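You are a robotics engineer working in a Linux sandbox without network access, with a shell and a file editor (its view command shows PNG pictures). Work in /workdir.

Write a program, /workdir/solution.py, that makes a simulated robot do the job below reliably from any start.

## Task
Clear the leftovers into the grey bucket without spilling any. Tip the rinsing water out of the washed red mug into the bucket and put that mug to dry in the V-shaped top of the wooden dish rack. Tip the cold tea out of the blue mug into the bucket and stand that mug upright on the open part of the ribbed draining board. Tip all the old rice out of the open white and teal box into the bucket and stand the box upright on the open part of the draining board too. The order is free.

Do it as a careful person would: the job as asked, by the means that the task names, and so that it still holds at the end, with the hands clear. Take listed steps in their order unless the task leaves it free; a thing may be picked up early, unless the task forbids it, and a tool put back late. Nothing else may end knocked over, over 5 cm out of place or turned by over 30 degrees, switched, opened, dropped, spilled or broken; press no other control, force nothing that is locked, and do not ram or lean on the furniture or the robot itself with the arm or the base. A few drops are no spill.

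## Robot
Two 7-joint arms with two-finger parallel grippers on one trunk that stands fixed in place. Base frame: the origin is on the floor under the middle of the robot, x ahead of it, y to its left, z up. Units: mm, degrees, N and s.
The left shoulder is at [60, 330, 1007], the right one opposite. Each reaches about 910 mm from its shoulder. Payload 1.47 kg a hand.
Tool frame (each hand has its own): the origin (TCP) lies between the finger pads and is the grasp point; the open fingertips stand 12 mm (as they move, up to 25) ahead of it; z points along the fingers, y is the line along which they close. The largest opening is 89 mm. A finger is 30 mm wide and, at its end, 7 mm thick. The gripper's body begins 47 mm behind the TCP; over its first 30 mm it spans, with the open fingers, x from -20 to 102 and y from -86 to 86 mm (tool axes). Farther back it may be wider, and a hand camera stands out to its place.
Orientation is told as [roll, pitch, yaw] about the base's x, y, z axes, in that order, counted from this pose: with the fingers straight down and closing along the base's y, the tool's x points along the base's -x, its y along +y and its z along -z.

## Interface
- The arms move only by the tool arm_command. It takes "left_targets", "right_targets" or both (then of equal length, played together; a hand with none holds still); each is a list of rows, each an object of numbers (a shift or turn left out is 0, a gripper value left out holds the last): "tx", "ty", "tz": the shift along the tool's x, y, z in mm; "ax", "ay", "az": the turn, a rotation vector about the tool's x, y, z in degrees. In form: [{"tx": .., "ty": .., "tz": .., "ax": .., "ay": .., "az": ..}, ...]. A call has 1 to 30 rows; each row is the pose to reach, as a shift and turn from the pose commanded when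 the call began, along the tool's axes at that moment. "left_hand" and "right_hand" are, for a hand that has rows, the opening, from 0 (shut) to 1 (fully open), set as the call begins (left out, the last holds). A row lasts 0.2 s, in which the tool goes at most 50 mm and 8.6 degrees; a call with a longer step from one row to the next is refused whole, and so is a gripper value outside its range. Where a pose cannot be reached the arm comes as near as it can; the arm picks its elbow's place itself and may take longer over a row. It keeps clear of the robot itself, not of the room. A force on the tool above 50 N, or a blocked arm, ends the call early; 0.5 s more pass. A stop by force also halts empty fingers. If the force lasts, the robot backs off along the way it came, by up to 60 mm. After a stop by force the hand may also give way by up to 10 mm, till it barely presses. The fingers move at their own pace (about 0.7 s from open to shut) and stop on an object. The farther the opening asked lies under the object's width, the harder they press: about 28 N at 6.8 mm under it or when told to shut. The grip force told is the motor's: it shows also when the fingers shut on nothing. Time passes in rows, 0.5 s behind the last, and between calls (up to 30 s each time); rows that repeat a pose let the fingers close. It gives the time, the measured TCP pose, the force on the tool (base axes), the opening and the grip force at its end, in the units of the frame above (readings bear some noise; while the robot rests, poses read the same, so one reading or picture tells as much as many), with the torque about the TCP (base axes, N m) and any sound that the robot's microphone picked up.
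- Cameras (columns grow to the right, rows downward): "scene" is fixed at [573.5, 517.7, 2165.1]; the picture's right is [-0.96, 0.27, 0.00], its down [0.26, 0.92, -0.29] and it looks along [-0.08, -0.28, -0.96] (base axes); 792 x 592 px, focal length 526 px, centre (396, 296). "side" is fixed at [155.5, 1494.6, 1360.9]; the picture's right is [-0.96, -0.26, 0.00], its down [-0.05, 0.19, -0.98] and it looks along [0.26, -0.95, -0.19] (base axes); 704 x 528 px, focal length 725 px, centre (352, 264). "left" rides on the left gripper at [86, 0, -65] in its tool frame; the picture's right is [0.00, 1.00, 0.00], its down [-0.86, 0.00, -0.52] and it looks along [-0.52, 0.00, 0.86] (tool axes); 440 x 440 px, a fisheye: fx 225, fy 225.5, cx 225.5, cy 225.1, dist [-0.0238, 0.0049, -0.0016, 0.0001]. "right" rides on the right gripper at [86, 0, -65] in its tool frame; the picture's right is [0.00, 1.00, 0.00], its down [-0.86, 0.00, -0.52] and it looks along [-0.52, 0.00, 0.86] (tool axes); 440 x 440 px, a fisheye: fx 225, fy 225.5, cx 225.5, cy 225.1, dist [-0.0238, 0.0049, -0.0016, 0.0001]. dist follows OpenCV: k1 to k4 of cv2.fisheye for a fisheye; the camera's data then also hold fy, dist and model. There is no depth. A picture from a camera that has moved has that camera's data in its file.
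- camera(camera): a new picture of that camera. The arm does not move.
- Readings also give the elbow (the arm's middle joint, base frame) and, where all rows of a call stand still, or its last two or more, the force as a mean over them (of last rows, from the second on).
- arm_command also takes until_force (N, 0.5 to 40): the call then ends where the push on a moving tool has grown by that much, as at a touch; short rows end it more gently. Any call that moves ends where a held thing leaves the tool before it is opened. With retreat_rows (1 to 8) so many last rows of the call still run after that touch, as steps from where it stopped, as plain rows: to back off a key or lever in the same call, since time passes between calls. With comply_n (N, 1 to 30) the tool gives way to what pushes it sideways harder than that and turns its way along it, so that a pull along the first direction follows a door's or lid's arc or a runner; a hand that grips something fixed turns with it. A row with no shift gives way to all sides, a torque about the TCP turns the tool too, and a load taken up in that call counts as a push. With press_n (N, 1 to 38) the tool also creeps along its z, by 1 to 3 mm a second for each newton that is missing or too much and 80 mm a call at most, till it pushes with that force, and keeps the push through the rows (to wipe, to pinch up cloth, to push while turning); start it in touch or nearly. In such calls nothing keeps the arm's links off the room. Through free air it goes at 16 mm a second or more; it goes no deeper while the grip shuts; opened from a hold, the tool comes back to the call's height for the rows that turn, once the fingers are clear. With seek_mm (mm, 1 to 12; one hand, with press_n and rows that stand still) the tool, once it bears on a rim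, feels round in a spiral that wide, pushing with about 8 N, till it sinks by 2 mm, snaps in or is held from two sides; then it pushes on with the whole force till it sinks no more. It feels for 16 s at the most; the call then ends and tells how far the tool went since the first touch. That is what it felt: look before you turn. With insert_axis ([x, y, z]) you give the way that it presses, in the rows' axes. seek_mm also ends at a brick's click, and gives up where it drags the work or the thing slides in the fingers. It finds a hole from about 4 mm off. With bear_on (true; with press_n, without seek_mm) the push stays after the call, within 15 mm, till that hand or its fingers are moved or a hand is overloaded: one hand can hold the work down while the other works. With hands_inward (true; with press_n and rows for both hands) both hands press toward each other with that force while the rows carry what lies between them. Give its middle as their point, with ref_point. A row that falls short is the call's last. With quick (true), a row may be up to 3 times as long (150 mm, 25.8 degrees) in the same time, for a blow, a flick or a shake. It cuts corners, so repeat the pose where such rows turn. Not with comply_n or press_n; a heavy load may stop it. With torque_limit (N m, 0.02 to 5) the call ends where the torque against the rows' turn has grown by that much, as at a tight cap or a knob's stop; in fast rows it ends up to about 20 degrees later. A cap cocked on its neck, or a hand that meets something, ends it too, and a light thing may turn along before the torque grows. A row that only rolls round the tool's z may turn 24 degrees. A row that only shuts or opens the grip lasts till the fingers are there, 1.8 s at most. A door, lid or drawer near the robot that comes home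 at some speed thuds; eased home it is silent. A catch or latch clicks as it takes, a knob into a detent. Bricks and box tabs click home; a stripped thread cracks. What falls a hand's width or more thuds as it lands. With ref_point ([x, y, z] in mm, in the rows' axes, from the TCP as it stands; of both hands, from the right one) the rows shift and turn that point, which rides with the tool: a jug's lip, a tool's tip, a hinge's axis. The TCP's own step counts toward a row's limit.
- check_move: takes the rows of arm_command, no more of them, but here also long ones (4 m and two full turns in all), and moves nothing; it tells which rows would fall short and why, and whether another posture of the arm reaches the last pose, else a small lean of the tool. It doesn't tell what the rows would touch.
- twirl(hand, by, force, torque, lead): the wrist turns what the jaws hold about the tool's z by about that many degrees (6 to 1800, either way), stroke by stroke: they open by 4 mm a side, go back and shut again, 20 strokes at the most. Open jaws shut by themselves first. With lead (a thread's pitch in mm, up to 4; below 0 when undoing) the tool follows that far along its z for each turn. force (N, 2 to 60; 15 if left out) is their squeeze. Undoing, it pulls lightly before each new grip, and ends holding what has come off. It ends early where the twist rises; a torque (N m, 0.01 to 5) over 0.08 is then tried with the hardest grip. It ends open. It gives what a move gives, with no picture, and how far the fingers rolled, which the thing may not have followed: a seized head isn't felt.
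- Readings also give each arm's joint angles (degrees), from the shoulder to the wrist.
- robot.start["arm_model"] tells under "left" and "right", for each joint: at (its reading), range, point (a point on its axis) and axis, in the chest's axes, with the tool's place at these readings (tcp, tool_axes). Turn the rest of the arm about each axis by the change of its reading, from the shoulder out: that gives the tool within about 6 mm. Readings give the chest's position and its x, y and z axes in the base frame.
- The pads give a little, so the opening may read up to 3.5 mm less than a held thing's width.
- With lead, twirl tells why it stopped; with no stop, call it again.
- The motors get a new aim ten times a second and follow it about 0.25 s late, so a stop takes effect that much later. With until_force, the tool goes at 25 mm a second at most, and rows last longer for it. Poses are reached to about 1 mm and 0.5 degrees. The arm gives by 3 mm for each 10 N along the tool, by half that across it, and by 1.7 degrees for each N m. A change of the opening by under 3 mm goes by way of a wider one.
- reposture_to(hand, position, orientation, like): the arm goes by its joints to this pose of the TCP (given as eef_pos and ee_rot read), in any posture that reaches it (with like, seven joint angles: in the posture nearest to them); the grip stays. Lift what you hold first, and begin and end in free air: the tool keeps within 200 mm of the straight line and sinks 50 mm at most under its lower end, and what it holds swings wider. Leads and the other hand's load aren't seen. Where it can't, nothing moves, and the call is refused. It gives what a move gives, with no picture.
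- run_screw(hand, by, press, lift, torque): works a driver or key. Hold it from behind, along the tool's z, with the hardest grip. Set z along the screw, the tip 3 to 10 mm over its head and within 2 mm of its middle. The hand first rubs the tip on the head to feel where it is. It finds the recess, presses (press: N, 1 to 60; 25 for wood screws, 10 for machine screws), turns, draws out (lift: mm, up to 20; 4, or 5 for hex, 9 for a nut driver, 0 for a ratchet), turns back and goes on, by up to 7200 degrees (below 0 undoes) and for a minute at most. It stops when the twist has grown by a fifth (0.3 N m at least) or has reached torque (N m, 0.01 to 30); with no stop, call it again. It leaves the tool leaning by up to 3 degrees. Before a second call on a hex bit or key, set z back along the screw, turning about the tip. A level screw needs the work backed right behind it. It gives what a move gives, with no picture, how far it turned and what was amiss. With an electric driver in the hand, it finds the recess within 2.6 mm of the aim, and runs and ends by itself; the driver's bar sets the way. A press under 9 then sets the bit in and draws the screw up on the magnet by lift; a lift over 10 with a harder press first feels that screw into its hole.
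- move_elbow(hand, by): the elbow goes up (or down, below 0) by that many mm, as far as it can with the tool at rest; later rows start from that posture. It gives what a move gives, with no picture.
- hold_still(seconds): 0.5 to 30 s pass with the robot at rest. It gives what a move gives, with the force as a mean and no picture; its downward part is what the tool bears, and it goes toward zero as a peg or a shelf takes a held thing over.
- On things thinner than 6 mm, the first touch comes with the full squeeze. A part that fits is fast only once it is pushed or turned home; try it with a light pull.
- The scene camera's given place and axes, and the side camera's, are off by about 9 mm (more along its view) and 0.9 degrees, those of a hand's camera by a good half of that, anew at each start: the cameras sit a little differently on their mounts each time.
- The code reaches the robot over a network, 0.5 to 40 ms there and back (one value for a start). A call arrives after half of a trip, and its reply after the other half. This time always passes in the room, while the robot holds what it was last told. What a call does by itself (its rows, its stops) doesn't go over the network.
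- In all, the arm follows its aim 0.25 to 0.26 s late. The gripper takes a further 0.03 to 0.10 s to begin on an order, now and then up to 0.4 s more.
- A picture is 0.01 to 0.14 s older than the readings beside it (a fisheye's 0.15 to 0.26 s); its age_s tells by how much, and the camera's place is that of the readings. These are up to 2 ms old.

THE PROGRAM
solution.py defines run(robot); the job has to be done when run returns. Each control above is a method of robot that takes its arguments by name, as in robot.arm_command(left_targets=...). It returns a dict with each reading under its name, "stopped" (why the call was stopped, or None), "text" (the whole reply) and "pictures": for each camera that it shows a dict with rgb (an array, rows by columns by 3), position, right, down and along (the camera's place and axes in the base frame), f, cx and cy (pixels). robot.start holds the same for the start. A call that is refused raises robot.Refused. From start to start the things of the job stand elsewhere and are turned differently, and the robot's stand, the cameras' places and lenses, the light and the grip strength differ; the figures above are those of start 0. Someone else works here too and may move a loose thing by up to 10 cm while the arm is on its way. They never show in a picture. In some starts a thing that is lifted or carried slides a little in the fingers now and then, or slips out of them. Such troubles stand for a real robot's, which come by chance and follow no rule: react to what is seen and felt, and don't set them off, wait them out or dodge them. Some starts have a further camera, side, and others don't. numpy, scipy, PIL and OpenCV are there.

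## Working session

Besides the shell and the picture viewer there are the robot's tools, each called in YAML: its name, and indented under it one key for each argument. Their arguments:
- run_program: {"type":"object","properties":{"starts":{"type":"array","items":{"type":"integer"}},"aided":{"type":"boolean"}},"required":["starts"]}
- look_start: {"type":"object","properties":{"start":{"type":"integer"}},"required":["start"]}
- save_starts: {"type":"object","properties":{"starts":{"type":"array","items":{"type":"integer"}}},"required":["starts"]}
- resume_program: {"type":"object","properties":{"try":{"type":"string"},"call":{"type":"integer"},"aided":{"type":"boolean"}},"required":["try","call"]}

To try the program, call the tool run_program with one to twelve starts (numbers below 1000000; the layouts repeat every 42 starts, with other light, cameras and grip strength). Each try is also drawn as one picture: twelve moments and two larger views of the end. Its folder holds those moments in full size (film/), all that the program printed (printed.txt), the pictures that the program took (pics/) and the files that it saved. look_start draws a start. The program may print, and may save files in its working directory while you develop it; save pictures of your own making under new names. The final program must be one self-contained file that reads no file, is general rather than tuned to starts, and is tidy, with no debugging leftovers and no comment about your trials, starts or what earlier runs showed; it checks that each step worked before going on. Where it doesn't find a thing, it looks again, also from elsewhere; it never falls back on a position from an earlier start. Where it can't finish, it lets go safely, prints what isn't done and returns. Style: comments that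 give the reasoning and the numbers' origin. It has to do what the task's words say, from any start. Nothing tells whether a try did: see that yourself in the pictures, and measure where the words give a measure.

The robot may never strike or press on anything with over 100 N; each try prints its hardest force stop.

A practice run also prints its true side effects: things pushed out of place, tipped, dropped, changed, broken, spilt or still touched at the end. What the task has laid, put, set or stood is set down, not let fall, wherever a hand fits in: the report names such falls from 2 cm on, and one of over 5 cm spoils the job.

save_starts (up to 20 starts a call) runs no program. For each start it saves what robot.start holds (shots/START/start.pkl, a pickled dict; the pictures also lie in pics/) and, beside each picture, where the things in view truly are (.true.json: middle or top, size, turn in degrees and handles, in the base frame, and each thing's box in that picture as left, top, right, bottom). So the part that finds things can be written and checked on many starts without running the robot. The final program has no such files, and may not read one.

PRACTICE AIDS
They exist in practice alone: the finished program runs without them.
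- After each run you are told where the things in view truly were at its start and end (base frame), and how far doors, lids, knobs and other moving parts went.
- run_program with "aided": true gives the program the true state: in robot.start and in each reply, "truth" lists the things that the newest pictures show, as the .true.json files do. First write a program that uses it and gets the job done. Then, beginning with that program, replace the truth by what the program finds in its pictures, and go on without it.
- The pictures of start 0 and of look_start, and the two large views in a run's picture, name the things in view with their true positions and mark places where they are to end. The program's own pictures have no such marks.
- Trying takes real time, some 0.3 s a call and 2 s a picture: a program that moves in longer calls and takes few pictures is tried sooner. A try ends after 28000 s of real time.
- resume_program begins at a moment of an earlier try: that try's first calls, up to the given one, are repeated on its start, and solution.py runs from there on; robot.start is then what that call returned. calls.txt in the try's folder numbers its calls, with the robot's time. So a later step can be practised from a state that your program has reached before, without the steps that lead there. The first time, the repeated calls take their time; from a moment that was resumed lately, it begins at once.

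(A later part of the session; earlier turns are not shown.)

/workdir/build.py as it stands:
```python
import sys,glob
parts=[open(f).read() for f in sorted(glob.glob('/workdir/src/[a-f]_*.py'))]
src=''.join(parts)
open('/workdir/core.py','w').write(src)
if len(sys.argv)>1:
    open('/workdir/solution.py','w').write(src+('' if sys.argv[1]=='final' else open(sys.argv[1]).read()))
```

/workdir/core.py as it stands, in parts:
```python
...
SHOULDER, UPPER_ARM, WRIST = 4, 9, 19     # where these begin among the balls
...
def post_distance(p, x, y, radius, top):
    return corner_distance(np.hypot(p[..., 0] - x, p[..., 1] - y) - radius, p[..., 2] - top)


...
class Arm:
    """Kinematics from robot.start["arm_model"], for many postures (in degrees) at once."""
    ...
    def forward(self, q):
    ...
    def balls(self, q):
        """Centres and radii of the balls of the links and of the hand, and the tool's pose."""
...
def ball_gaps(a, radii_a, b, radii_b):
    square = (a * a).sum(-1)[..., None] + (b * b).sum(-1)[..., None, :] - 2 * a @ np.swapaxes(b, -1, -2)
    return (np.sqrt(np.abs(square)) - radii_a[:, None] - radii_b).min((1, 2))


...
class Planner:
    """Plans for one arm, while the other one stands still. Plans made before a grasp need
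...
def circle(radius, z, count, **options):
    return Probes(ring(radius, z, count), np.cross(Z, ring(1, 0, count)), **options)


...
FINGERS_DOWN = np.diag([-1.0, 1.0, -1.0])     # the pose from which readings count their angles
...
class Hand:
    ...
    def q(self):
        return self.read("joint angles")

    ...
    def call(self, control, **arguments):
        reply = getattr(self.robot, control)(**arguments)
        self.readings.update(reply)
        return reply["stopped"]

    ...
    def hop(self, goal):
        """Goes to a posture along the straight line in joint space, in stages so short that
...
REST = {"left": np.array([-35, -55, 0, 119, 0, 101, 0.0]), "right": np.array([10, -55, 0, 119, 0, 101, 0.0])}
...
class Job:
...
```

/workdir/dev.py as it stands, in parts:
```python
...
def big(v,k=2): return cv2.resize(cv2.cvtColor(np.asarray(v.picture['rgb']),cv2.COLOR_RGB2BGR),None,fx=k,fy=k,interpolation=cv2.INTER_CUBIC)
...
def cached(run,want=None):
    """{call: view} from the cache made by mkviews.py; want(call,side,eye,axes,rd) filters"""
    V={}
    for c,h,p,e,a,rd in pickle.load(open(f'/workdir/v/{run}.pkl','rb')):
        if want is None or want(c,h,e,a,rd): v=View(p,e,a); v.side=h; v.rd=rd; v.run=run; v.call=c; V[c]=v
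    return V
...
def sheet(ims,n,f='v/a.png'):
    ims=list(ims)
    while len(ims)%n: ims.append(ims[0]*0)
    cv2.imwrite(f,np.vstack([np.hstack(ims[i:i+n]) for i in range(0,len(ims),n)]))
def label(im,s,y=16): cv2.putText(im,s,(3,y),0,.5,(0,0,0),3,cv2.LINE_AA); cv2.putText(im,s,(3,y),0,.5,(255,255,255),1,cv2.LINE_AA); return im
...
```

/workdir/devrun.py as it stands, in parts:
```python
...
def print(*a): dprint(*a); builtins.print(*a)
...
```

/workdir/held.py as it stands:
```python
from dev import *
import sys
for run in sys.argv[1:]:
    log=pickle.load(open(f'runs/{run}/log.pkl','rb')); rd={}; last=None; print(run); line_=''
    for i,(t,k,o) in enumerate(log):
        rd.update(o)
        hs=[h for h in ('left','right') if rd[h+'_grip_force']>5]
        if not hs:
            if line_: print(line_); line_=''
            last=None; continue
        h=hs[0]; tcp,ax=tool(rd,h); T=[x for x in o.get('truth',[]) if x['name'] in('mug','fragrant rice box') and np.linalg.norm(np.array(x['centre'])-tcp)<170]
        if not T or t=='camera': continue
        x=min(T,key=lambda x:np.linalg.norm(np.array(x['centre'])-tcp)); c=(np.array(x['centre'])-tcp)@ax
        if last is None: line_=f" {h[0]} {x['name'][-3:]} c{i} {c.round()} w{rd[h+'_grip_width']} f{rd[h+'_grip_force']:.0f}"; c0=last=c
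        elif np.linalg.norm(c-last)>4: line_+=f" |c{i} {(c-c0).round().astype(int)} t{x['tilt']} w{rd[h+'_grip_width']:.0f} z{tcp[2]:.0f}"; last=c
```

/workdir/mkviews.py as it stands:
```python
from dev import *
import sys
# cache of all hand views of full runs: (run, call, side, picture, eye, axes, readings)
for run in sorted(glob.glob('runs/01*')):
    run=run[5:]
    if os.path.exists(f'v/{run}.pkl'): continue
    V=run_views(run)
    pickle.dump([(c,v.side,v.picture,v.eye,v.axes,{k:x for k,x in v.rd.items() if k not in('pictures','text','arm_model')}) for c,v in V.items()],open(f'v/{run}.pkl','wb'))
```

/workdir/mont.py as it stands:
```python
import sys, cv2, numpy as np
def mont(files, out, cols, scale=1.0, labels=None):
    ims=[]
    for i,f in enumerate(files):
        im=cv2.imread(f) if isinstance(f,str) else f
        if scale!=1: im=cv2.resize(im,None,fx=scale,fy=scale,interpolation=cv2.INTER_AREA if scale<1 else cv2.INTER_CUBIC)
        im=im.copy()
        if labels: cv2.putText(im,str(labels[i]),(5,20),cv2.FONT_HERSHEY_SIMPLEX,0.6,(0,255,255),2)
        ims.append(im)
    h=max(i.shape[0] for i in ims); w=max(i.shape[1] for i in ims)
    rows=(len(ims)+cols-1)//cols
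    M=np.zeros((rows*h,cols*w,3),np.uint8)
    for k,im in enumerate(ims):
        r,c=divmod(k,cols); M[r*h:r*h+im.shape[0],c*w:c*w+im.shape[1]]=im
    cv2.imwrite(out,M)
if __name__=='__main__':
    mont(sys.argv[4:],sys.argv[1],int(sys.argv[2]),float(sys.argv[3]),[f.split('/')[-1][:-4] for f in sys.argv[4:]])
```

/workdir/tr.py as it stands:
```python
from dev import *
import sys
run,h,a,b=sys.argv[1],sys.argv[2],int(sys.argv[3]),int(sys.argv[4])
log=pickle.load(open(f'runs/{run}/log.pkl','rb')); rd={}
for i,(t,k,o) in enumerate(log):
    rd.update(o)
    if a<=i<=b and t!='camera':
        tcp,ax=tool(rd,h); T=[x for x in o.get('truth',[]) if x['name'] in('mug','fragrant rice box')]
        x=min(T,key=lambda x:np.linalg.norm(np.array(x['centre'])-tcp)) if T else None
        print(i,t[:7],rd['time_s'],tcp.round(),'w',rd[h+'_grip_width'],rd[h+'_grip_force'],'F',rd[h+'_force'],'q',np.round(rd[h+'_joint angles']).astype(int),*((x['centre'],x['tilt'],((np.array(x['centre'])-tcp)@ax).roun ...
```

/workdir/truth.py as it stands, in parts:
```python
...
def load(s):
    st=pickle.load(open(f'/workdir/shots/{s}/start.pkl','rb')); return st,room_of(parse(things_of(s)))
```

run_program:
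  starts: [0]
  aided: true

```text
start 0: the program ran to its end; ended at 54 s after 48 calls; force stops 0; side effects: none; picture: runs/012_start0/film.png
truly, at the start (base frame, mm): mug middle [684.0, -52.0, 951.0], turned 111.0 degrees; bucket middle [597.0, 191.0, 869.0], turned -90.0 degrees; dish rack top [671.0, -411.0, 1056.0], turned -90.0 degrees; mug middle [421.0, 595.0, 951.0], turned 140.0 degrees; draining board top [595.0, -115.0, 905.0], turned -90.0 degrees; fragrant rice box middle [573.0, 656.0, 989.0], turned 176.0 degrees; bucket handle middle [465.0, 191.0, 975.0], turned to 93.0 degrees (shut 93.0, open -93.0); dish rack middle [671.0, -419.0, 1049.0], turned -90.0 degrees; dish rack wing middle [676.0, -401.0, 1040.0], turned to -0.0 degrees (shut 72.0, open 0.0)
truly, at the end (base frame, mm): mug middle [684.0, -52.0, 951.0], turned 111.0 degrees; bucket middle [597.0, 191.0, 869.0], turned -90.0 degrees; dish rack top [671.0, -411.0, 1056.0], turned -90.0 degrees; mug middle [421.0, 595.0, 951.0], turned 140.0 degrees; draining board top [595.0, -115.0, 905.0], turned -90.0 degrees; fragrant rice box middle [573.0, 656.0, 989.0], turned 176.0 degrees; bucket handle middle [465.0, 191.0, 975.0], turned to 93.0 degrees (shut 93.0, open -93.0)
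truly, parts that move: bucket handle turns from 93 (shut) to -93 (open) degrees: 93 at the start, 93 to 93 on the way, 93 at the end; dish rack wing turns from 72 (shut) to 0 (open) degrees: -0 at the start, -0 to -0 on the way, -0 at the end; tap spout turns from 0 (shut) to 40 (open) degrees: -0 at the start, -0 to -0 on the way, -0 at the end; tap lever turns from 0 (shut) to 30 (open) degrees: 0 at the start, 0 to 0 on the way, 0 at the end
23. 118. -16.  78.  46.] -> [ 0.7  0.1 -0.2  0.1 -0.5  0.   0.6] 0.9 
[-16. -51.  23. 118. -18.  80.  46.] -> [-0.1 -0.3  0.1  0.4  0.1 -0.4  0. ] 0.8 
case
[-68. -54.  61.  95.  -4.  90.  66.] -> [ 10.8  16.6   5.5  -1.1 -16.6   3.9  13.9] 2.3 
[-68. -54.  61.  95.  -4.  90.  66.] -> [ 11.   16.5   5.3  -1.  -16.6   3.9  13.8] 0.7 
[-68. -54.  61.  95.  -4.  90.  66.] -> [ 11.   16.5   5.3  -1.  -16.6   3.9  13.8] 0.8 
 stay
[-57. -37.  66.  94. -21.  94.  80.] -> [0. 0. 0. 0. 0. 0. 0.] 0.7 
 jitter
[-66. -54.  61.  95.  -4.  90.  66.] -> [ 10.5  15.9   5.4  -0.8 -16.4   3.6  13.6] 0.7 
[-68. -52.  61.  95.  -4.  90.  66.] -> [ 11.3  15.7   4.2  -0.7 -15.9   3.2  13.3] 0.8 
[-68. -54.  63.  95.  -4.  90.  66.] -> [ 10.   16.4   5.8  -0.8 -16.5   3.7  14. ] 0.8 
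[-68. -54.  61.  95.  -2.  90.  66.] -> [ 11.5  17.    5.3  -0.8 -17.4   3.3  14.3] 0.8 
[-68. -54.  61.  95.  -4.  92.  66.] -> [ 10.8  16.2   5.3  -0.8 -16.1   3.5  14. ] 0.7 
case
[ 14. -60.   4. 133.  18.  66. -14.] -> [-26.5  -2.6   8.2  -2.3  19.8  10.7 -17. ] 1.5 
[ 14. -60.   4. 133.  18.  66. -14.] -> [ 0.4  0.1  0.   0.  -0.5 -0.1  0.7] 1.3 
[ 14. -60.   4. 133.  18.  66. -14.] -> [ 0.6  0.2 -0.2 -0.2 -0.4  0.   0.2] 0.7 
 stay
[ 14. -60.   4. 133.  18.  66. -13.] -> [0. 0. 0. 0. 0. 0. 0.] 0.8 
 jitter
[ 16. -60.   4. 133.  18.  66. -14.] -> [-0.4  0.2  0.2 -0.2  0.3  0.2 -0.2] 0.7 
[ 14. -58.   4. 133.  18.  66. -14.] -> [ 0.4 -0.1 -0.1  0.1 -0.4 -0.3  0.4] 0.8 
[ 14. -60.   6. 133.  18.  66. -14.] -> [ 0.9  0.  -0.3  0.1 -0.7 -0.2  0.5] 0.8 
[ 14. -60.   4. 133.  20.  66. -14.] -> [ 1.2  0.1 -0.3  0.1 -1.1 -0.4  1. ] 0.7 
[ 14. -60.   4. 133.  18.  68. -14.] -> [ 0.8  0.1 -0.2  0.1 -0.6 -0.4  0.6] 0.8 
case
[-25. -81. -36. 141.  -8.  56. -63.] -> [-78.3  32.4  29.2  -5.7  66.4  33.6 -54.3] 3.0 
[-25. -81. -36. 141.  -8.  56. -63.] -> [-36.4  21.3  11.   -2.   42.6   9.3 -34.7] 1.6 
[-25. -81. -36. 141.  -8.  56. -63.] -> [-36.6  21.4  11.1  -2.   42.6   9.4 -34.8] 0.7 
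 stay
[-62. -60. -25. 139.  35.  65. -98.] -> [0. 0. 0. 0. 0. 0. 0.] 0.7 
 jitter
[-23. -81. -36. 141.  -8.  56. -63.] -> [-37.1  21.7  11.3  -2.2  43.1   9.7 -35.2] 0.8 
[-25. -79. -36. 141.  -8.  56. -63.] -> [-23.2  14.4   6.8  -0.6  29.8   2.9 -24.6] 1.0 
[-25. -81. -34. 141.  -8.  56. -63.] -> [-25.2  14.8   6.7  -0.9  31.3   3.8 -25.4] 0.7 
[-25. -81. -36. 141.  -6.  56. -63.] -> [-44.3  24.4  14.   -2.8  47.8  14.5 -39.2] 1.1 
[-25. -81. -36. 141.  -8.  58. -63.] -> [-41.7  23.5  13.   -2.4  45.6  11.5 -38.1] 0.9
```

```bash
cd /workdir; python3 - <<'E'
from dev import *
A=np.load('v/hops.npy'); st,room=load(0); arms=[Arm(st,'right'),Arm(st,'left')]
np.set_printoptions(precision=3)
D=[];N=[];Q=[];G=[]
for a in A:
    arm=arms[int(a[26])]; like,d,prev=a[5:12],a[12:19],a[19:26]
    def jac(q):
        tcp,tool_,piv,ax,_=arm.forward(q[None]); return np.concatenate([np.cross(ax,tcp[:,None]-piv)/300,ax],2)[0].T
    n=np.linalg.svd(jac(like))[2][-1]
    if np.linalg.norm(d-n*(n@d))>6 or abs(like[1])<8: continue
    man=lambda q: np.log(np.linalg.det(jac(q)@jac(q).T))
    el=lambda q: arm.forward(q[None])[2][0,3]*(1,1 if a[26] else -1,1)
    D.append(n@d); N.append(n); Q.append(like); G.append([man(like+n)-man(like-n),*(el(like+n)-el(like-n)),n@(prev-like)])
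D,N,Q,G=map(np.array,(D,N,Q,G)); m=np.abs(D)<12; print(len(D),m.sum(),D[m].std())
for name,Xm in (('lin',np.hstack([N,N*Q/100])),('manip',G[:,:1]),('elbow',G[:,1:4]),('prev',G[:,4:]),('cubic',np.hstack([N,N*Q/100,N*(Q/100)**3]))):
    w=np.linalg.lstsq(Xm[m],D[m],rcond=None)[0]; print(name,(D-Xm@w)[m].std(),np.corrcoef(D[~m],(Xm@w)[~m])[0,1],w)
# size of drift against each null component
s=np.sign(N[:,1:2]); 
for j in range(7):
    o=np.argsort(np.abs(N[:,j])); print(j+1,[round(float(np.abs(D[p]).mean()),1) for p in np.array_split(o,10)])
E
```

```text
639 624 2.567127846127268
lin 1.7362451084613417 0.6436762489575504 [  0.541  -1.267   0.856  -4.571   0.644   0.798  -0.074  -3.85  -11.689  -3.596   3.739  -0.341  -2.898  -3.772]
manip 2.5642008241724663 -0.7702239064023656 [8.648]
elbow 2.110031405322623 0.7780006524064309 [-0.581 -0.056  0.732]
prev 2.527386048251171 0.5310267203838589 [0.019]
cubic 1.6826049341611546 0.6261561422240655 [  0.945  -0.013   1.5   -38.445  -0.268   2.412  -1.263  -4.086  -2.788  -3.594   5.087 -13.534   1.377  -3.779   0.605 -22.331  -1.604   3.66    9.568  -5.406   0.251]
1 [3.4, 4.8, 2.4, 3.5, 2.6, 1.5, 1.4, 1.7, 1.2, 1.3]
2 [1.0, 1.1, 1.1, 2.1, 1.8, 2.0, 3.0, 3.0, 4.3, 4.6]
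3 [4.5, 3.1, 2.6, 1.8, 0.9, 1.9, 1.9, 1.6, 2.8, 2.9]
4 [1.0, 1.3, 0.8, 2.0, 3.1, 3.9, 2.7, 3.1, 3.0, 3.0]
5 [2.5, 3.0, 2.1, 2.3, 1.6, 1.8, 1.2, 2.6, 3.4, 3.5]
6 [1.1, 1.1, 0.9, 2.0, 3.5, 3.0, 2.9, 2.4, 2.9, 4.1]
7 [3.0, 2.9, 2.6, 1.6, 1.7, 0.7, 2.3, 3.3, 2.5, 3.2]
```

```bash
cd /workdir; cat > exp5.py <<'E'

import pickle
def run(robot):
    job=Job(robot); h=job.hands['left']
    job.hands['right'].hop(np.array([-40,-30,0,110,0,100,0.])); h.hop(REST['left'])
    rng=np.random.default_rng(int(robot.start['left_eef_pos'][1])); L=[]
    def go(q):
        tcp,tool=h.arm.forward(q[None])[:2]; prev=h.q
        ang=Rotation.from_matrix(tool[0]@FINGERS_DOWN).as_euler('xyz',degrees=True)
        try: why=h.call('reposture_to',hand='left',position=tcp[0].tolist(),orientation=ang.tolist(),like=q.tolist())
        except robot.Refused as e: why='refused'
        L.append((prev,q,h.q,why,size)); return np.abs(h.q-q).max()
    lo=np.array([-100,-85,-80,65,-100,15,-140]); hi=np.array([110,20,80,165,100,130,140])
    P=Planner(h.arm,None,None,0); o=job.hands['right']; oc,orad=o.arm.balls(o.q[None])[:2]
    def ok(Q):
        c,r,tcp,tool=h.arm.balls(Q)
        return ((c[:,WRIST:,2]-r[WRIST:]).min(1)>1130)&(c[:,:,0].max(1)<620)&(tcp[:,0]>200)&(tcp[:,2]<1400)&(tool[:,2,2]<-0.1)&((post_distance(c,-140,0,45,1500)-r).min(1)>50)&(ball_gaps(c,r,oc[0],orad)>80)&(ball_gaps(c[:,WRIST:],r[WRIST:],c[:,:UPPER_ARM+1],r[:UPPER_ARM+1])>50)
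    for trip in range(75):
        size=(10,20,35)[trip%3]; start=h.q
        G=rng.uniform(lo,hi,(1500,7)); G=G[ok(G)]
        for g in G:
            if ok(np.linspace(start,g,12)[2:]).all(): break
        else: g=REST['left']
        n=int(np.abs((g-start)*(1,1,1,1,.7,.7,.35)).max()//size)+1
        for q in np.linspace(start,g,n+1)[1:]:
            if go(q)>8:
                if go(q)>60: break
    pickle.dump(L,open('hops.pkl','wb')); print(len(L))
E
python3 build.py exp5.py
```

```text
(no output)
```

run_program:
  starts: [0,5]
  aided: true

```text
start 0: the program crashed; ended at 4 s after 2 calls; force stops 1, the hardest at 60 N; side effects: none; picture: runs/013_start0/film.png
truly, at the start (base frame, mm): mug middle [684.0, -52.0, 951.0], turned 111.0 degrees; bucket middle [597.0, 191.0, 869.0], turned -90.0 degrees; dish rack top [671.0, -411.0, 1056.0], turned -90.0 degrees; mug middle [421.0, 595.0, 951.0], turned 140.0 degrees; draining board top [595.0, -115.0, 905.0], turned -90.0 degrees; fragrant rice box middle [573.0, 656.0, 989.0], turned 176.0 degrees; bucket handle middle [465.0, 191.0, 975.0], turned to 93.0 degrees (shut 93.0, open -93.0); dish rack middle [671.0, -419.0, 1049.0], turned -90.0 degrees; dish rack wing middle [676.0, -401.0, 1040.0], turned to -0.0 degrees (shut 72.0, open 0.0)
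truly, at the end (base frame, mm): mug middle [684.0, -52.0, 951.0], turned 111.0 degrees; bucket middle [597.0, 191.0, 869.0], turned -90.0 degrees; dish rack top [671.0, -411.0, 1056.0], turned -90.0 degrees; mug middle [421.0, 595.0, 951.0], turned 140.0 degrees; draining board top [595.0, -115.0, 905.0], turned -90.0 degrees; fragrant rice box middle [573.0, 656.0, 989.0], turned 176.0 degrees; bucket handle middle [465.0, 191.0, 975.0], turned to 93.0 degrees (shut 93.0, open -93.0); dish rack middle [671.0, -419.0, 1049.0], turned -90.0 degrees; dish rack wing middle [676.0, -401.0, 1040.0], turned to -0.0 degrees (shut 72.0, open 0.0)
truly, parts that move: bucket handle turns from 93 (shut) to -93 (open) degrees: 93 at the start, 93 to 93 on the way, 93 at the end; dish rack wing turns from 72 (shut) to 0 (open) degrees: -0 at the start, -0 to -0 on the way, -0 at the end
Traceback (most recent call last):
  File "solution.py", line 1483, in run
    job.hands['right'].hop(np.array([-40,-30,0,110,0,100,0.])); h.hop(REST['left'])
    ~~~~~~~~~~~~~~~~~~~~~~^^^^^^^^^^^^^^^^^^^^^^^^^^^^^^^^^^^^
  File "solution.py", line 1179, in hop
    raise Stopped(why)
<run_path>.Stopped: stopped (right hand): the force on the tool passed its limit at 60 N (the readings are from after the stop); the commanded pose is now the measured one

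start 5: the program crashed; ended at 3 s after 2 calls; force stops 1, the hardest at 61 N; side effects: none; picture: runs/013_start5/film.png
truly, at the start (base frame, mm): mug middle [669.0, -185.0, 953.0], turned -34.0 degrees; bucket middle [597.0, 191.0, 869.0], turned -90.0 degrees; dish rack top [671.0, -411.0, 1056.0], turned -90.0 degrees; mug middle [421.0, 535.0, 951.0], turned 99.0 degrees; draining board top [595.0, -115.0, 905.0], turned -90.0 degrees; fragrant rice box middle [548.0, 567.0, 989.0], turned -133.0 degrees; bucket handle middle [465.0, 191.0, 975.0], turned to 93.0 degrees (shut 93.0, open -93.0); dish rack middle [671.0, -419.0, 1049.0], turned -90.0 degrees; dish rack wing middle [676.0, -401.0, 1040.0], turned to -0.0 degrees (shut 72.0, open 0.0)
truly, at the end (base frame, mm): mug middle [669.0, -185.0, 953.0], turned -34.0 degrees; bucket middle [597.0, 191.0, 869.0], turned -90.0 degrees; dish rack top [671.0, -411.0, 1056.0], turned -90.0 degrees; mug middle [421.0, 535.0, 951.0], turned 99.0 degrees; draining board top [595.0, -115.0, 905.0], turned -90.0 degrees; fragrant rice box middle [548.0, 567.0, 989.0], turned -133.0 degrees; bucket handle middle [465.0, 191.0, 975.0], turned to 93.0 degrees (shut 93.0, open -93.0); dish rack middle [671.0, -419.0, 1049.0], turned -90.0 degrees; dish rack wing middle [676.0, -401.0, 1040.0], turned to -0.0 degrees (shut 72.0, open 0.0)
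truly, parts that move: bucket handle turns from 93 (shut) to -93 (open) degrees: 93 at the start, 93 to 93 on the way, 93 at the end; dish rack wing turns from 72 (shut) to 0 (open) degrees: -0 at the start, -0 to -0 on the way, -0 at the end
Traceback (most recent call last):
  File "solution.py", line 1483, in run
    job.hands['right'].hop(np.array([-40,-30,0,110,0,100,0.])); h.hop(REST['left'])
    ~~~~~~~~~~~~~~~~~~~~~~^^^^^^^^^^^^^^^^^^^^^^^^^^^^^^^^^^^^
  File "solution.py", line 1179, in hop
    raise Stopped(why)
<run_path>.Stopped: stopped (right hand): the force on the tool passed its limit at 61 N (the readings are from after the stop); the commanded pose is now the measured one
```

```bash
cd /workdir; sed -i "s/job.hands\['right'\].hop(np.array(\[-40,-30,0,110,0,100,0.\]))/job.hands['right'].hop(REST['right'])/" exp5.py; python3 build.py exp5.py; grep -n "hands\['right'\].hop" solution.py
```

```text
1483:    job.hands['right'].hop(REST['right']); h.hop(REST['left'])
```

run_program:
  starts: [0,5]
  aided: true

```text
start 0: the program ran to its end; ended at 483 s after 376 calls; force stops 0; side effects: none; picture: runs/014_start0/film.png
truly, at the start (base frame, mm): mug middle [684.0, -52.0, 951.0], turned 111.0 degrees; bucket middle [597.0, 191.0, 869.0], turned -90.0 degrees; dish rack top [671.0, -411.0, 1056.0], turned -90.0 degrees; mug middle [421.0, 595.0, 951.0], turned 140.0 degrees; draining board top [595.0, -115.0, 905.0], turned -90.0 degrees; fragrant rice box middle [573.0, 656.0, 989.0], turned 176.0 degrees; bucket handle middle [465.0, 191.0, 975.0], turned to 93.0 degrees (shut 93.0, open -93.0); dish rack middle [671.0, -419.0, 1049.0], turned -90.0 degrees; dish rack wing middle [676.0, -401.0, 1040.0],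 turned to -0.0 degrees (shut 72.0, open 0.0)
truly, at the end (base frame, mm): mug middle [684.0, -52.0, 951.0], turned 111.0 degrees; bucket middle [597.0, 191.0, 869.0], turned -90.0 degrees; dish rack top [671.0, -411.0, 1056.0], turned -90.0 degrees; mug middle [421.0, 595.0, 951.0], turned 140.0 degrees; draining board top [595.0, -115.0, 905.0], turned -90.0 degrees; fragrant rice box middle [573.0, 656.0, 989.0], turned 176.0 degrees; bucket handle middle [465.0, 191.0, 975.0], turned to 93.0 degrees (shut 93.0, open -93.0)
truly, parts that move: bucket handle turns from 93 (shut) to -93 (open) degrees: 93 at the start, 93 to 93 on the way, 93 at the end; dish rack wing turns from 72 (shut) to 0 (open) degrees: -0 at the start, -0 to -0 on the way, -0 at the end; soap dispenser pump slides from 0 (shut) to 13 (open) mm: -0 at the start, -0 to -0 on the way, -0 at the end; pepper mill head turns from 0 (shut) to 360 (open) degrees: -0 at the start, -0 to -0 on the way, -0 at the end; tap spout turns from 0 (shut) to 40 (open) degrees: -0 at the start, -0 to -0 on the way, -0 at the end; tap lever turns from 0 (shut) to 30 (open) degrees: 0 at the start, 0 to 0 on the way, 0 at the end; tap heat collar turns from 0 (shut) to 70 (open) degrees: 0 at the start, 0 to 0 on the way, 0 at the end; cup shelf turns from 85 (shut) to 0 (open) degrees: -0 at the start, -0 to -0 on the way, -0 at the end
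371

start 5: the program ran to its end; ended at 550 s after 438 calls; force stops 0; side effects: none; picture: runs/014_start5/film.png
truly, at the start (base frame, mm): mug middle [669.0, -185.0, 953.0], turned -34.0 degrees; bucket middle [597.0, 191.0, 869.0], turned -90.0 degrees; dish rack top [671.0, -411.0, 1056.0], turned -90.0 degrees; mug middle [421.0, 535.0, 951.0], turned 99.0 degrees; draining board top [595.0, -115.0, 905.0], turned -90.0 degrees; fragrant rice box middle [548.0, 567.0, 989.0], turned -133.0 degrees; bucket handle middle [465.0, 191.0, 975.0], turned to 93.0 degrees (shut 93.0, open -93.0); dish rack middle [671.0, -419.0, 1049.0], turned -90.0 degrees; dish rack wing middle [676.0, -401.0, 1040.0], turned to -0.0 degrees (shut 72.0, open 0.0)
truly, at the end (base frame, mm): mug middle [669.0, -185.0, 953.0], turned -34.0 degrees; bucket middle [597.0, 191.0, 869.0], turned -90.0 degrees; dish rack top [671.0, -411.0, 1056.0], turned -90.0 degrees; mug middle [421.0, 535.0, 951.0], turned 99.0 degrees; draining board top [595.0, -115.0, 905.0], turned -90.0 degrees; fragrant rice box middle [548.0, 567.0, 989.0], turned -133.0 degrees; sieve middle [860.0, 393.0, 1527.0], turned 180.0 degrees; flat whisk middle [872.0, 509.0, 1584.0], turned -90.0 degrees; dish brush middle [862.0, 274.0, 1580.0], turned -90.0 degrees; small whisk middle [751.0, 532.0, 1004.0], turned -69.0 degrees; table spoon middle [751.0, 543.0, 990.0], turned 129.0 degrees
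truly, parts that move: bucket handle turns from 93 (shut) to -93 (open) degrees: 93 at the start, 93 to 93 on the way, 93 at the end; dish rack wing turns from 72 (shut) to 0 (open) degrees: -0 at the start, -0 to -0 on the way, -0 at the end; tap spout turns from 0 (shut) to 40 (open) degrees: -0 at the start, -0 to -0 on the way, -0 at the end; tap lever turns from 0 (shut) to 30 (open) degrees: 0 at the start, 0 to 0 on the way, 0 at the end; tap heat collar turns from 0 (shut) to 70 (open) degrees: 0 at the start, 0 to 0 on the way, 0 at the end; cup shelf turns from 85 (shut) to 0 (open) degrees: -0 at the start, -0 to -0 on the way, -0 at the end; soap dispenser pump slides from 0 (shut) to 13 (open) mm: -0 at the start, -0 to -0 on the way, -0 at the end; pepper mill head turns from 0 (shut) to 360 (open) degrees: -0 at the start, -0 to -0 on the way, -0 at the end
432
```

```bash
cd /workdir; python3 - <<'E'
from dev import *
st,room=load(0); arm=Arm(st,'left')
L=sum([pickle.load(open(f'runs/014_start{s}/hops.pkl','rb')) for s in(0,5)],[])
def dev(a,b): c=arm.balls(np.array([a,b]))[0]; return np.linalg.norm(c[0]-c[1],axis=1).max()
S={10:[],20:[],35:[]}; i=0; n=0
while i<len(L):
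    p,l,q,why,size=L[i]; rep=i+1<len(L) and (L[i+1][1]==l).all()
    d1=dev(l,q); d2=dev(l,L[i+1][2]) if rep else d1; S[size].append((d1,d2))
    if (d1>70 or why) and n<32: n+=1; print(size,f'{d1:.0f} {d2:.0f}',l.round().astype(int),(q-l).round().astype(int),(p-l).round().astype(int),why or '')
    i+=1+rep
for s,a in S.items(): a=np.array(a); print(s,len(a),(a[:,0]>35).mean().round(3),(a[:,0]>100).mean().round(3),(a[:,1]>35).mean().round(3),(np.abs(a[:,0]-a[:,1])>20).sum())
E
```

```text
20 254 254 [ 66 -81 -28 125 -88 122  93] [-49  27  -2   3  30 -46 -11] [-23  17   3  -9  19 -15   1] 
35 109 9 [   9  -63   -2  140   18   49 -120] [-23   0   9  -2  23  10 -17] [ 28  10 -16 -19 -12  26  -4] 
35 140 2 [ -18  -73   14  159   30   24 -116] [-25  -7  10  -4  34  19 -24] [ 29  10 -16 -19 -13  25  -2] 
35 112 6 [ 84 -67 -42 133 -11  24 -22] [-19  13   9  -2  44   4 -31] [-17  26   2 -19  13  33  36] 
20 115 126 [105 -58 -45 104  13  78  68] [-22  17   0  -2  22   9 -17] [-22  13  14   0   4  -8 -31] 
20 96 97 [-63 -62  41 106  46  98 132] [ 18  13   1   2 -15 -12  12] [ 16  16  -2  -7 -17  -4 -48] 
35 109 122 [ 96 -75 -49 120 -73  58 -22] [-15  17  -3   2  21 -18 -10] [ -4  23   0 -10  46  -2  19] 
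20 77 81 [ 23 -58 -43 138 -85  21 -16] [-14  10   5   1  13 -13  -6] [-21  14   7  -7  13  -1  -4] 
20 175 177 [ 43 -71 -50 145 -97  20 -12] [-27  26   9  -7 -11 -32  27] [-34  23  12  -6  26 -13 -11] 
10 95 96 [-56 -48  65  95  96  62 -46] [ 12  19   8   0 -20 -19   2] [ -3   2  -5  -5 -21   7  19] 
10 94 95 [-60 -57  49  86  53  92  73] [ 16  15   7   2 -21 -13  11] [ 15  11   0   4 -25  -9  14] 
10 92 98 [-65 -60  52  83  66  95  67] [ 13  16  11   2 -22 -15   8] [ 21  18   4   6 -35 -16  18] 
35 280 275 [  43  -50   -2  133   -7   38 -119] [ -93    7   31  -30 -105 -115  123] [-17  30   4 -25  32  41  89] 
10 80 79 [ 38 -50 -54  94  27 107 -93] [-13  14  -3  -2  11   9 -11] [-15   6   6  -2   1   2   2] 
10 130 120 [  47  -52  -60   95   30  108 -100] [-17  24  -8  -3  18  16 -18] [-22  15   3  -3   9   8  -5] 
35 146 1 [ 81 -63 -20 144 -47  15 122] [-27   4  23   1  83  -3 -62] [-27  16  30 -19   0  29   1] 
10 99 112 [ 77 -61 -40 112 -37  77  44] [-19  12   2   2  19  -9 -14] [ -7   8   2  11  10 -15 -27] 
10 121 122 [ 73 -62 -40 103 -36  86  63] [-24  16   0   2  24 -10 -18] [-18  15   3  11  21 -19 -35] 
10 153 153 [ 70 -63 -40  93 -35  95  82] [-30  22  -5   2  30 -11 -23] [-20  17  -1  12  23 -19 -37] 
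10 177 176 [ 66 -64 -39  84 -34 105 101] [-33  26 -12   2  35 -10 -27] [-27  22  -5  12  29 -20 -42] 
10 189 188 [ 63 -65 -39  74 -33 114 120] [-32  29 -22   2  39  -9 -30] [-29  27 -12  12  34 -19 -46] 
35 123 3 [-38 -58  15  87  10 114  58] [ 29   7   4   0 -17  -1  21] [ 37  20 -12  20  35 -36 -85] 
35 158 5 [-29 -46 -27 122 -27  38  35] [-45   8  27   0  52  -1 -37] [-26  26  23 -25  11  19 -23] 
35 77 2 [  8 -42  -6 105  16  89   7] [-24   1   9  -1  13   6 -11] [-28  15  11 -26 -11  30  57] 
35 351 1 [ 36 -57 -18 130  27  60 -51] [-94   2  32  -6  52  56 -33] [-29  15  11 -26 -10  30  57] 
35 148 6 [  65  -71  -29  156   37   30 -108] [-28  11  13  -4  29  21 -20] [-28  15  11 -26 -10  30  57] 
35 271 271 [ 77 -84 -39 146 -98  66  17] [-48  32  11   2  30 -50  -8] [-35  15  22 -17  39   5  -5] 
10 376 0.045 0.013 0.045 0
20 238 0.029 0.013 0.029 0
35 138 0.094 0.08 0.029 9
```

```bash
cd /workdir; python3 - <<'E'
from dev import *
st,room=load(0); arm=Arm(st,'left')
L=[x for s in(0,5) for x in pickle.load(open(f'runs/014_start{s}/hops.pkl','rb')) if x[4]<30]
Q=np.array([x[1] for x in L]); R=np.array([x[2] for x in L])
def feats(Q):
    tcp,tool_,piv,ax,_=arm.forward(Q); J=np.concatenate([np.cross(ax,tcp[:,None]-piv)/300,ax],2).transpose(0,2,1)
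    n=np.linalg.svd(J)[2][:,-1]; c=arm.balls(Q)[0]; el=c[:,11]-arm.shoulder; w=c[:,22]-arm.shoulder
    de=arm.balls(Q+0.5*n)[0][:,11]-arm.balls(Q-0.5*n)[0][:,11]; s=np.sign(de[:,2:]); n=n*s; de=de*s
    u=w/np.linalg.norm(w,axis=1,keepdims=True); e=el-(el*u).sum(1,keepdims=True)*u; up=Z-u*u[:,2:]
    sw=np.degrees(np.arccos((e*up).sum(1)/np.linalg.norm(e,axis=1)/np.linalg.norm(up,axis=1)))
    return n,de,el,w,sw,tcp-arm.shoulder
n,de,el,w,sw,t=feats(Q); d=((R-Q)*n).sum(1); n2,de2,el2,w2,sw2,_=feats(R)
def plot(x,y,name):
    im=np.full((400,500,3),255,np.uint8); xr=(x.min().round(1),x.max().round(1)); yr=(y.min().round(),y.max().round())
    for a,b,k in sorted(zip(x,y,np.abs(d)),key=lambda t:t[2]): cv2.circle(im,(int((a-xr[0])/(xr[1]-xr[0])*490+5),int(395-(b-yr[0])/(yr[1]-yr[0])*380)),2,(170,170,170) if k<4 else (0,200,0) if k<12 else (255,0,0) if k<30 else (0,0,255),-1)
    cv2.putText(im,f'{name} x{xr[0]}..{xr[1]} y{yr[0]}..{yr[1]}',(3,14),0,.45,(0,0,0)); return im
sheet([plot(de[:,2],np.clip(d,-10,40),'dz,drift'),plot(sw,np.clip(d,-10,40),'swivel,drift'),plot(sw2,np.clip(d,-10,40),'result swivel,drift'),plot(el2[:,2],np.clip(d,-10,40),'result el z,drift'),plot(Q[:,1],Q[:,2],'J2,J3'),plot(Q[:,1],Q[:,3],'J2,J4')],3)
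E
```

```text
(no output)
```

View /workdir/v/a.png

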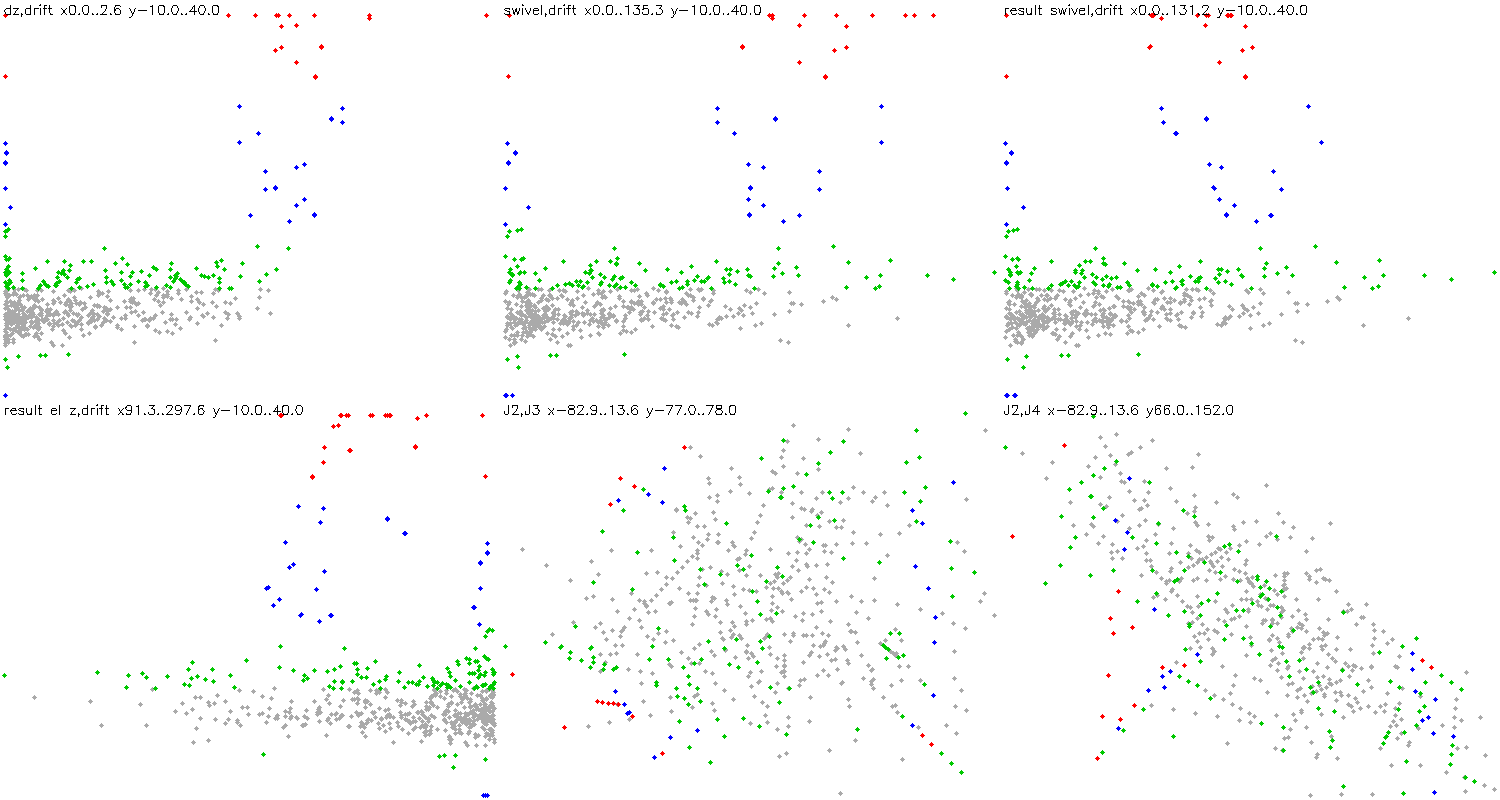

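```bash
cd /workdir
python3 held.py 010_start{1,2,3} 011_start{0,4,5,6,7,8,9,10,11,12} | cut -c1-330; python3 tr.py 011_start11 left 132 146 | cut -c1-200
```

```text
010_start1
 r mug c37 [-28.  -4.  11.] w78.9 f28
 l mug c71 [ -9. -12.  32.] w79.1 f28
 l box c103 [-36.   0.  50.] w46.9 f27
010_start2
 r mug c40 [-13. -12.  25.] w79.2 f28
 r mug c66 [-29.   4.  12.] w79.3 f28
 l mug c103 [-6.  4. 35.] w79.4 f28 |c105 [-3  2  2] t1 w78 z1117
 l box c133 [-38.   0.  42.] w46.9 f28
010_start3
 r mug c40 [-25.  -0.  17.] w77.3 f28
 r mug c72 [-29.   1.  13.] w77.8 f28
 l mug c113 [-30.   0.   9.] w77.2 f28
 l box c142 [-36.  -0.  47.] w46.8 f27 |c143 [-5  0  2] t0 w47 z1183
011_start0
 r mug c40 [32. 11. 10.] w79.1 f28 |c42 [1 3 4] t1 w78 z1118
 l mug c161 [-30.  -0.  11.] w77.8 f28
 l box c193 [-35.   0.  49.] w47.0 f27 |c194 [-6  0  2] t1 w47 z1182 |c195 [-11   1   6] t1 w47 z1180
011_start4
 r mug c40 [-18.   1.  25.] w77.2 f21
 r mug c63 [-29.   4.  11.] w79.1 f21
 l mug c100 [-6.  0. 35.] w77.1 f20
 l box c137 [-35.  -0.  49.] w46.7 f21
011_start5
 r mug c43 [  0. -54.  28.] w7.6 f28 |c46 [0 1 6] t2 w7 z1018
 r mug c67 [31. -1.  9.] w77.3 f28 |c73 [3 1 4] t58 w77 z1109
 l mug c105 [-7. -8. 33.] w78.0 f28 |c107 [-6  1  4] t1 w78 z1118 |c119 [-13   1  11] t0 w78 z1115
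 l box c140 [-36.   1.  49.] w46.8 f28 |c142 [-8  0  3] t1 w47 z1181 |c153 [-11   0   6] t2 w47 z1176
011_start6
 r mug c40 [19.  7. 27.] w78.1 f26
 r mug c66 [-30.  -3.  11.] w79.2 f26
 l mug c104 [-4. -4. 35.] w78.9 f26
 l box c136 [-34.  -0.  51.] w46.8 f26
011_start7
 r mug c40 [ 9.  7. 30.] w78.5 f28
 r mug c64 [-29.  -2.  13.] w78.9 f27 |c72 [15 -1 19] t88 w79 z1117 |c78 [19 -2 22] t54 w79 z1142
 l mug c99 [-31.  -0.  10.] w77.8 f28 |c113 [-4  0  6] t4 w78 z1113
 l box c132 [-35.   1.  50.] w46.5 f27 |c143 [-2 -1  4] t78 w46 z1107 |c144 [-1  0  9] t39 w46 z1162
011_start8
 l mug c136 [-31.   1.  11.] w77.5 f20 |c141 [-1 -1  4] t29 w78 z1122
 l box c167 [-35.  -0.  49.] w47.2 f20 |c180 [-6  0  3] t1 w47 z1176
011_start9
 r mug c38 [-27.   9.  13.] w78.2 f28
 l mug c78 [-30.   7.  10.] w78.7 f28
 l box c110 [-35.  -0.  49.] w46.8 f28
011_start10
 r mug c39 [-17.   0.  24.] w76.9 f27
 r mug c67 [-26.  12.  14.] w79.3 f28
 l mug c101 [-31.   1.  10.] w78.1 f28
 l box c131 [-35.   0.  49.] w46.7 f27
011_start11
 r mug c38 [16. 26. 27.] w7.5 f28
 r mug c61 [-29.   0.  10.] w77.8 f28
 l mug c101 [-31.   0.  12.] w78.1 f28
 l box c145 [-38.  -0.  43.] w45.8 f26 |c146 [-47   1   5] t0 w41 z1176 |c147 [-56 -20 -44] t39 w41 z1186
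011_start12
 r mug c38 [16. 12. 25.] w78.9 f28
 r mug c61 [-27.   3.  13.] w78.9 f28
 l mug c94 [-6. -5. 34.] w79.2 f28
132 repostu 296.2 [  -8.  766. 1228.] w 88.9 0.0 F [-0.9, -0.2, 0.6] q [-54 -58 -45 146 -60   9  -1] [274.0, 609.0, 989.0] 0 [-111.  382.  -52.] 
133 repostu 297.7 [   4.  698. 1174.] w 88.9 0.2 F [-0.4, -0.7, -0.4] q [-55 -68 -39 144 -18  45 -33] [274.0, 609.0, 989.0] 0 [-65. 299. 146.] 
134 repostu 299.5 [  89.  508. 1166.] w 88.9 0.0 F [-0.2, -1.2, -0.2] q [-79 -63 -32 138  27  99 -85] [274.0, 609.0, 989.0] 0 [-33. -82. 260.] 
135 hold_st 300.6 [  89.  508. 1166.] w 88.9 0.1 F [0.0, 0.1, 0.5] q [-79 -63 -33 138  27  99 -85] [274.0, 609.0, 989.0] 0 [-34. -83. 260.] 
137 repostu 306.5 [ -85.  662. 1089.] w 88.9 0.0 F [-0.2, 0.6, 0.4] q [-75 -54 -38 141 -12  58 -50] [274.0, 609.0, 989.0] 0 [107. 338. 126.] 
138 repostu 308.0 [-132.  760. 1146.] w 88.9 0.1 F [-1.0, -0.4, 0.7] q [-73 -44 -42 144 -50  15 -16] [274.0, 609.0, 989.0] 0 [  25.  443. -126.] 
139 repostu 309.6 [  31.  763. 1153.] w 88.9 0.2 F [-1.0, 0.9, -0.4] q [-69 -36 -48 148 -87 -26  17] [274.0, 609.0, 989.0] 0 [ -4. 329. -38.] 
140 repostu 311.1 [ 164.  575. 1072.] w 88.9 0.2 F [-0.1, 0.6, 0.6] q [ -68  -26  -51  151 -125  -69   53] [274.0, 609.0, 989.0] 0 [-38.   4. 137.] 
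141 hold_st 312.2 [ 164.  575. 1071.] w 88.9 0.0 F [-0.1, -1.4, 0.7] q [ -68  -25  -51  151 -125  -69   52] [274.0, 609.0, 989.0] 0 [-38.   3. 137.] 
143 arm_com 314.1 [ 163.  575. 1072.] w 88.9 0.0 F [0.2, -1.0, 0.5] q [ -67  -24  -52  150 -125  -70   52] [274.0, 609.0, 989.0] 0 [-38.   1. 138.] 
144 arm_com 319.3 [ 248.  601. 1039.] w 88.9 0.0 F [1.8, -0.2, 0.3] q [ -56  -18  -48  157 -106  -60   40] [274.0, 609.0, 989.0] 0 [-38.  -0.  42.] 
145 arm_com 321.2 [ 248.  601. 1040.] w 45.8 26.4 F [0.0, 0.1, -0.2] q [ -56  -18  -48  157 -106  -60   40] [274.0, 609.0, 989.0] 0 [-38.  -0.  43.] 
146 arm_com 324.3 [ 249.  602. 1176.] w 41.2 27.2 F [0.2, 0.2, -0.4] q [ -61  -29  -32  134 -119  -63   78] [264.0, 607.0, 1080.0] 0 [-85.   0.  47.] 
```

```bash
cd /workdir; python3 - <<'E'
from dev import *
ims=[]
for run in ('011_start0','011_start5','011_start7','011_start11'):
    for c,v in cached(run,lambda c,h,e,a,rd:rd[h+'_grip_force']>5).items():
        if run in('011_start5','011_start11') and c<100 and 0: continue
        ims.append(label(big(v,0.8),f'{run[9:]} {c}'))
print(len(ims)); sheet(ims[:15],5)
E
```

```text
16
```

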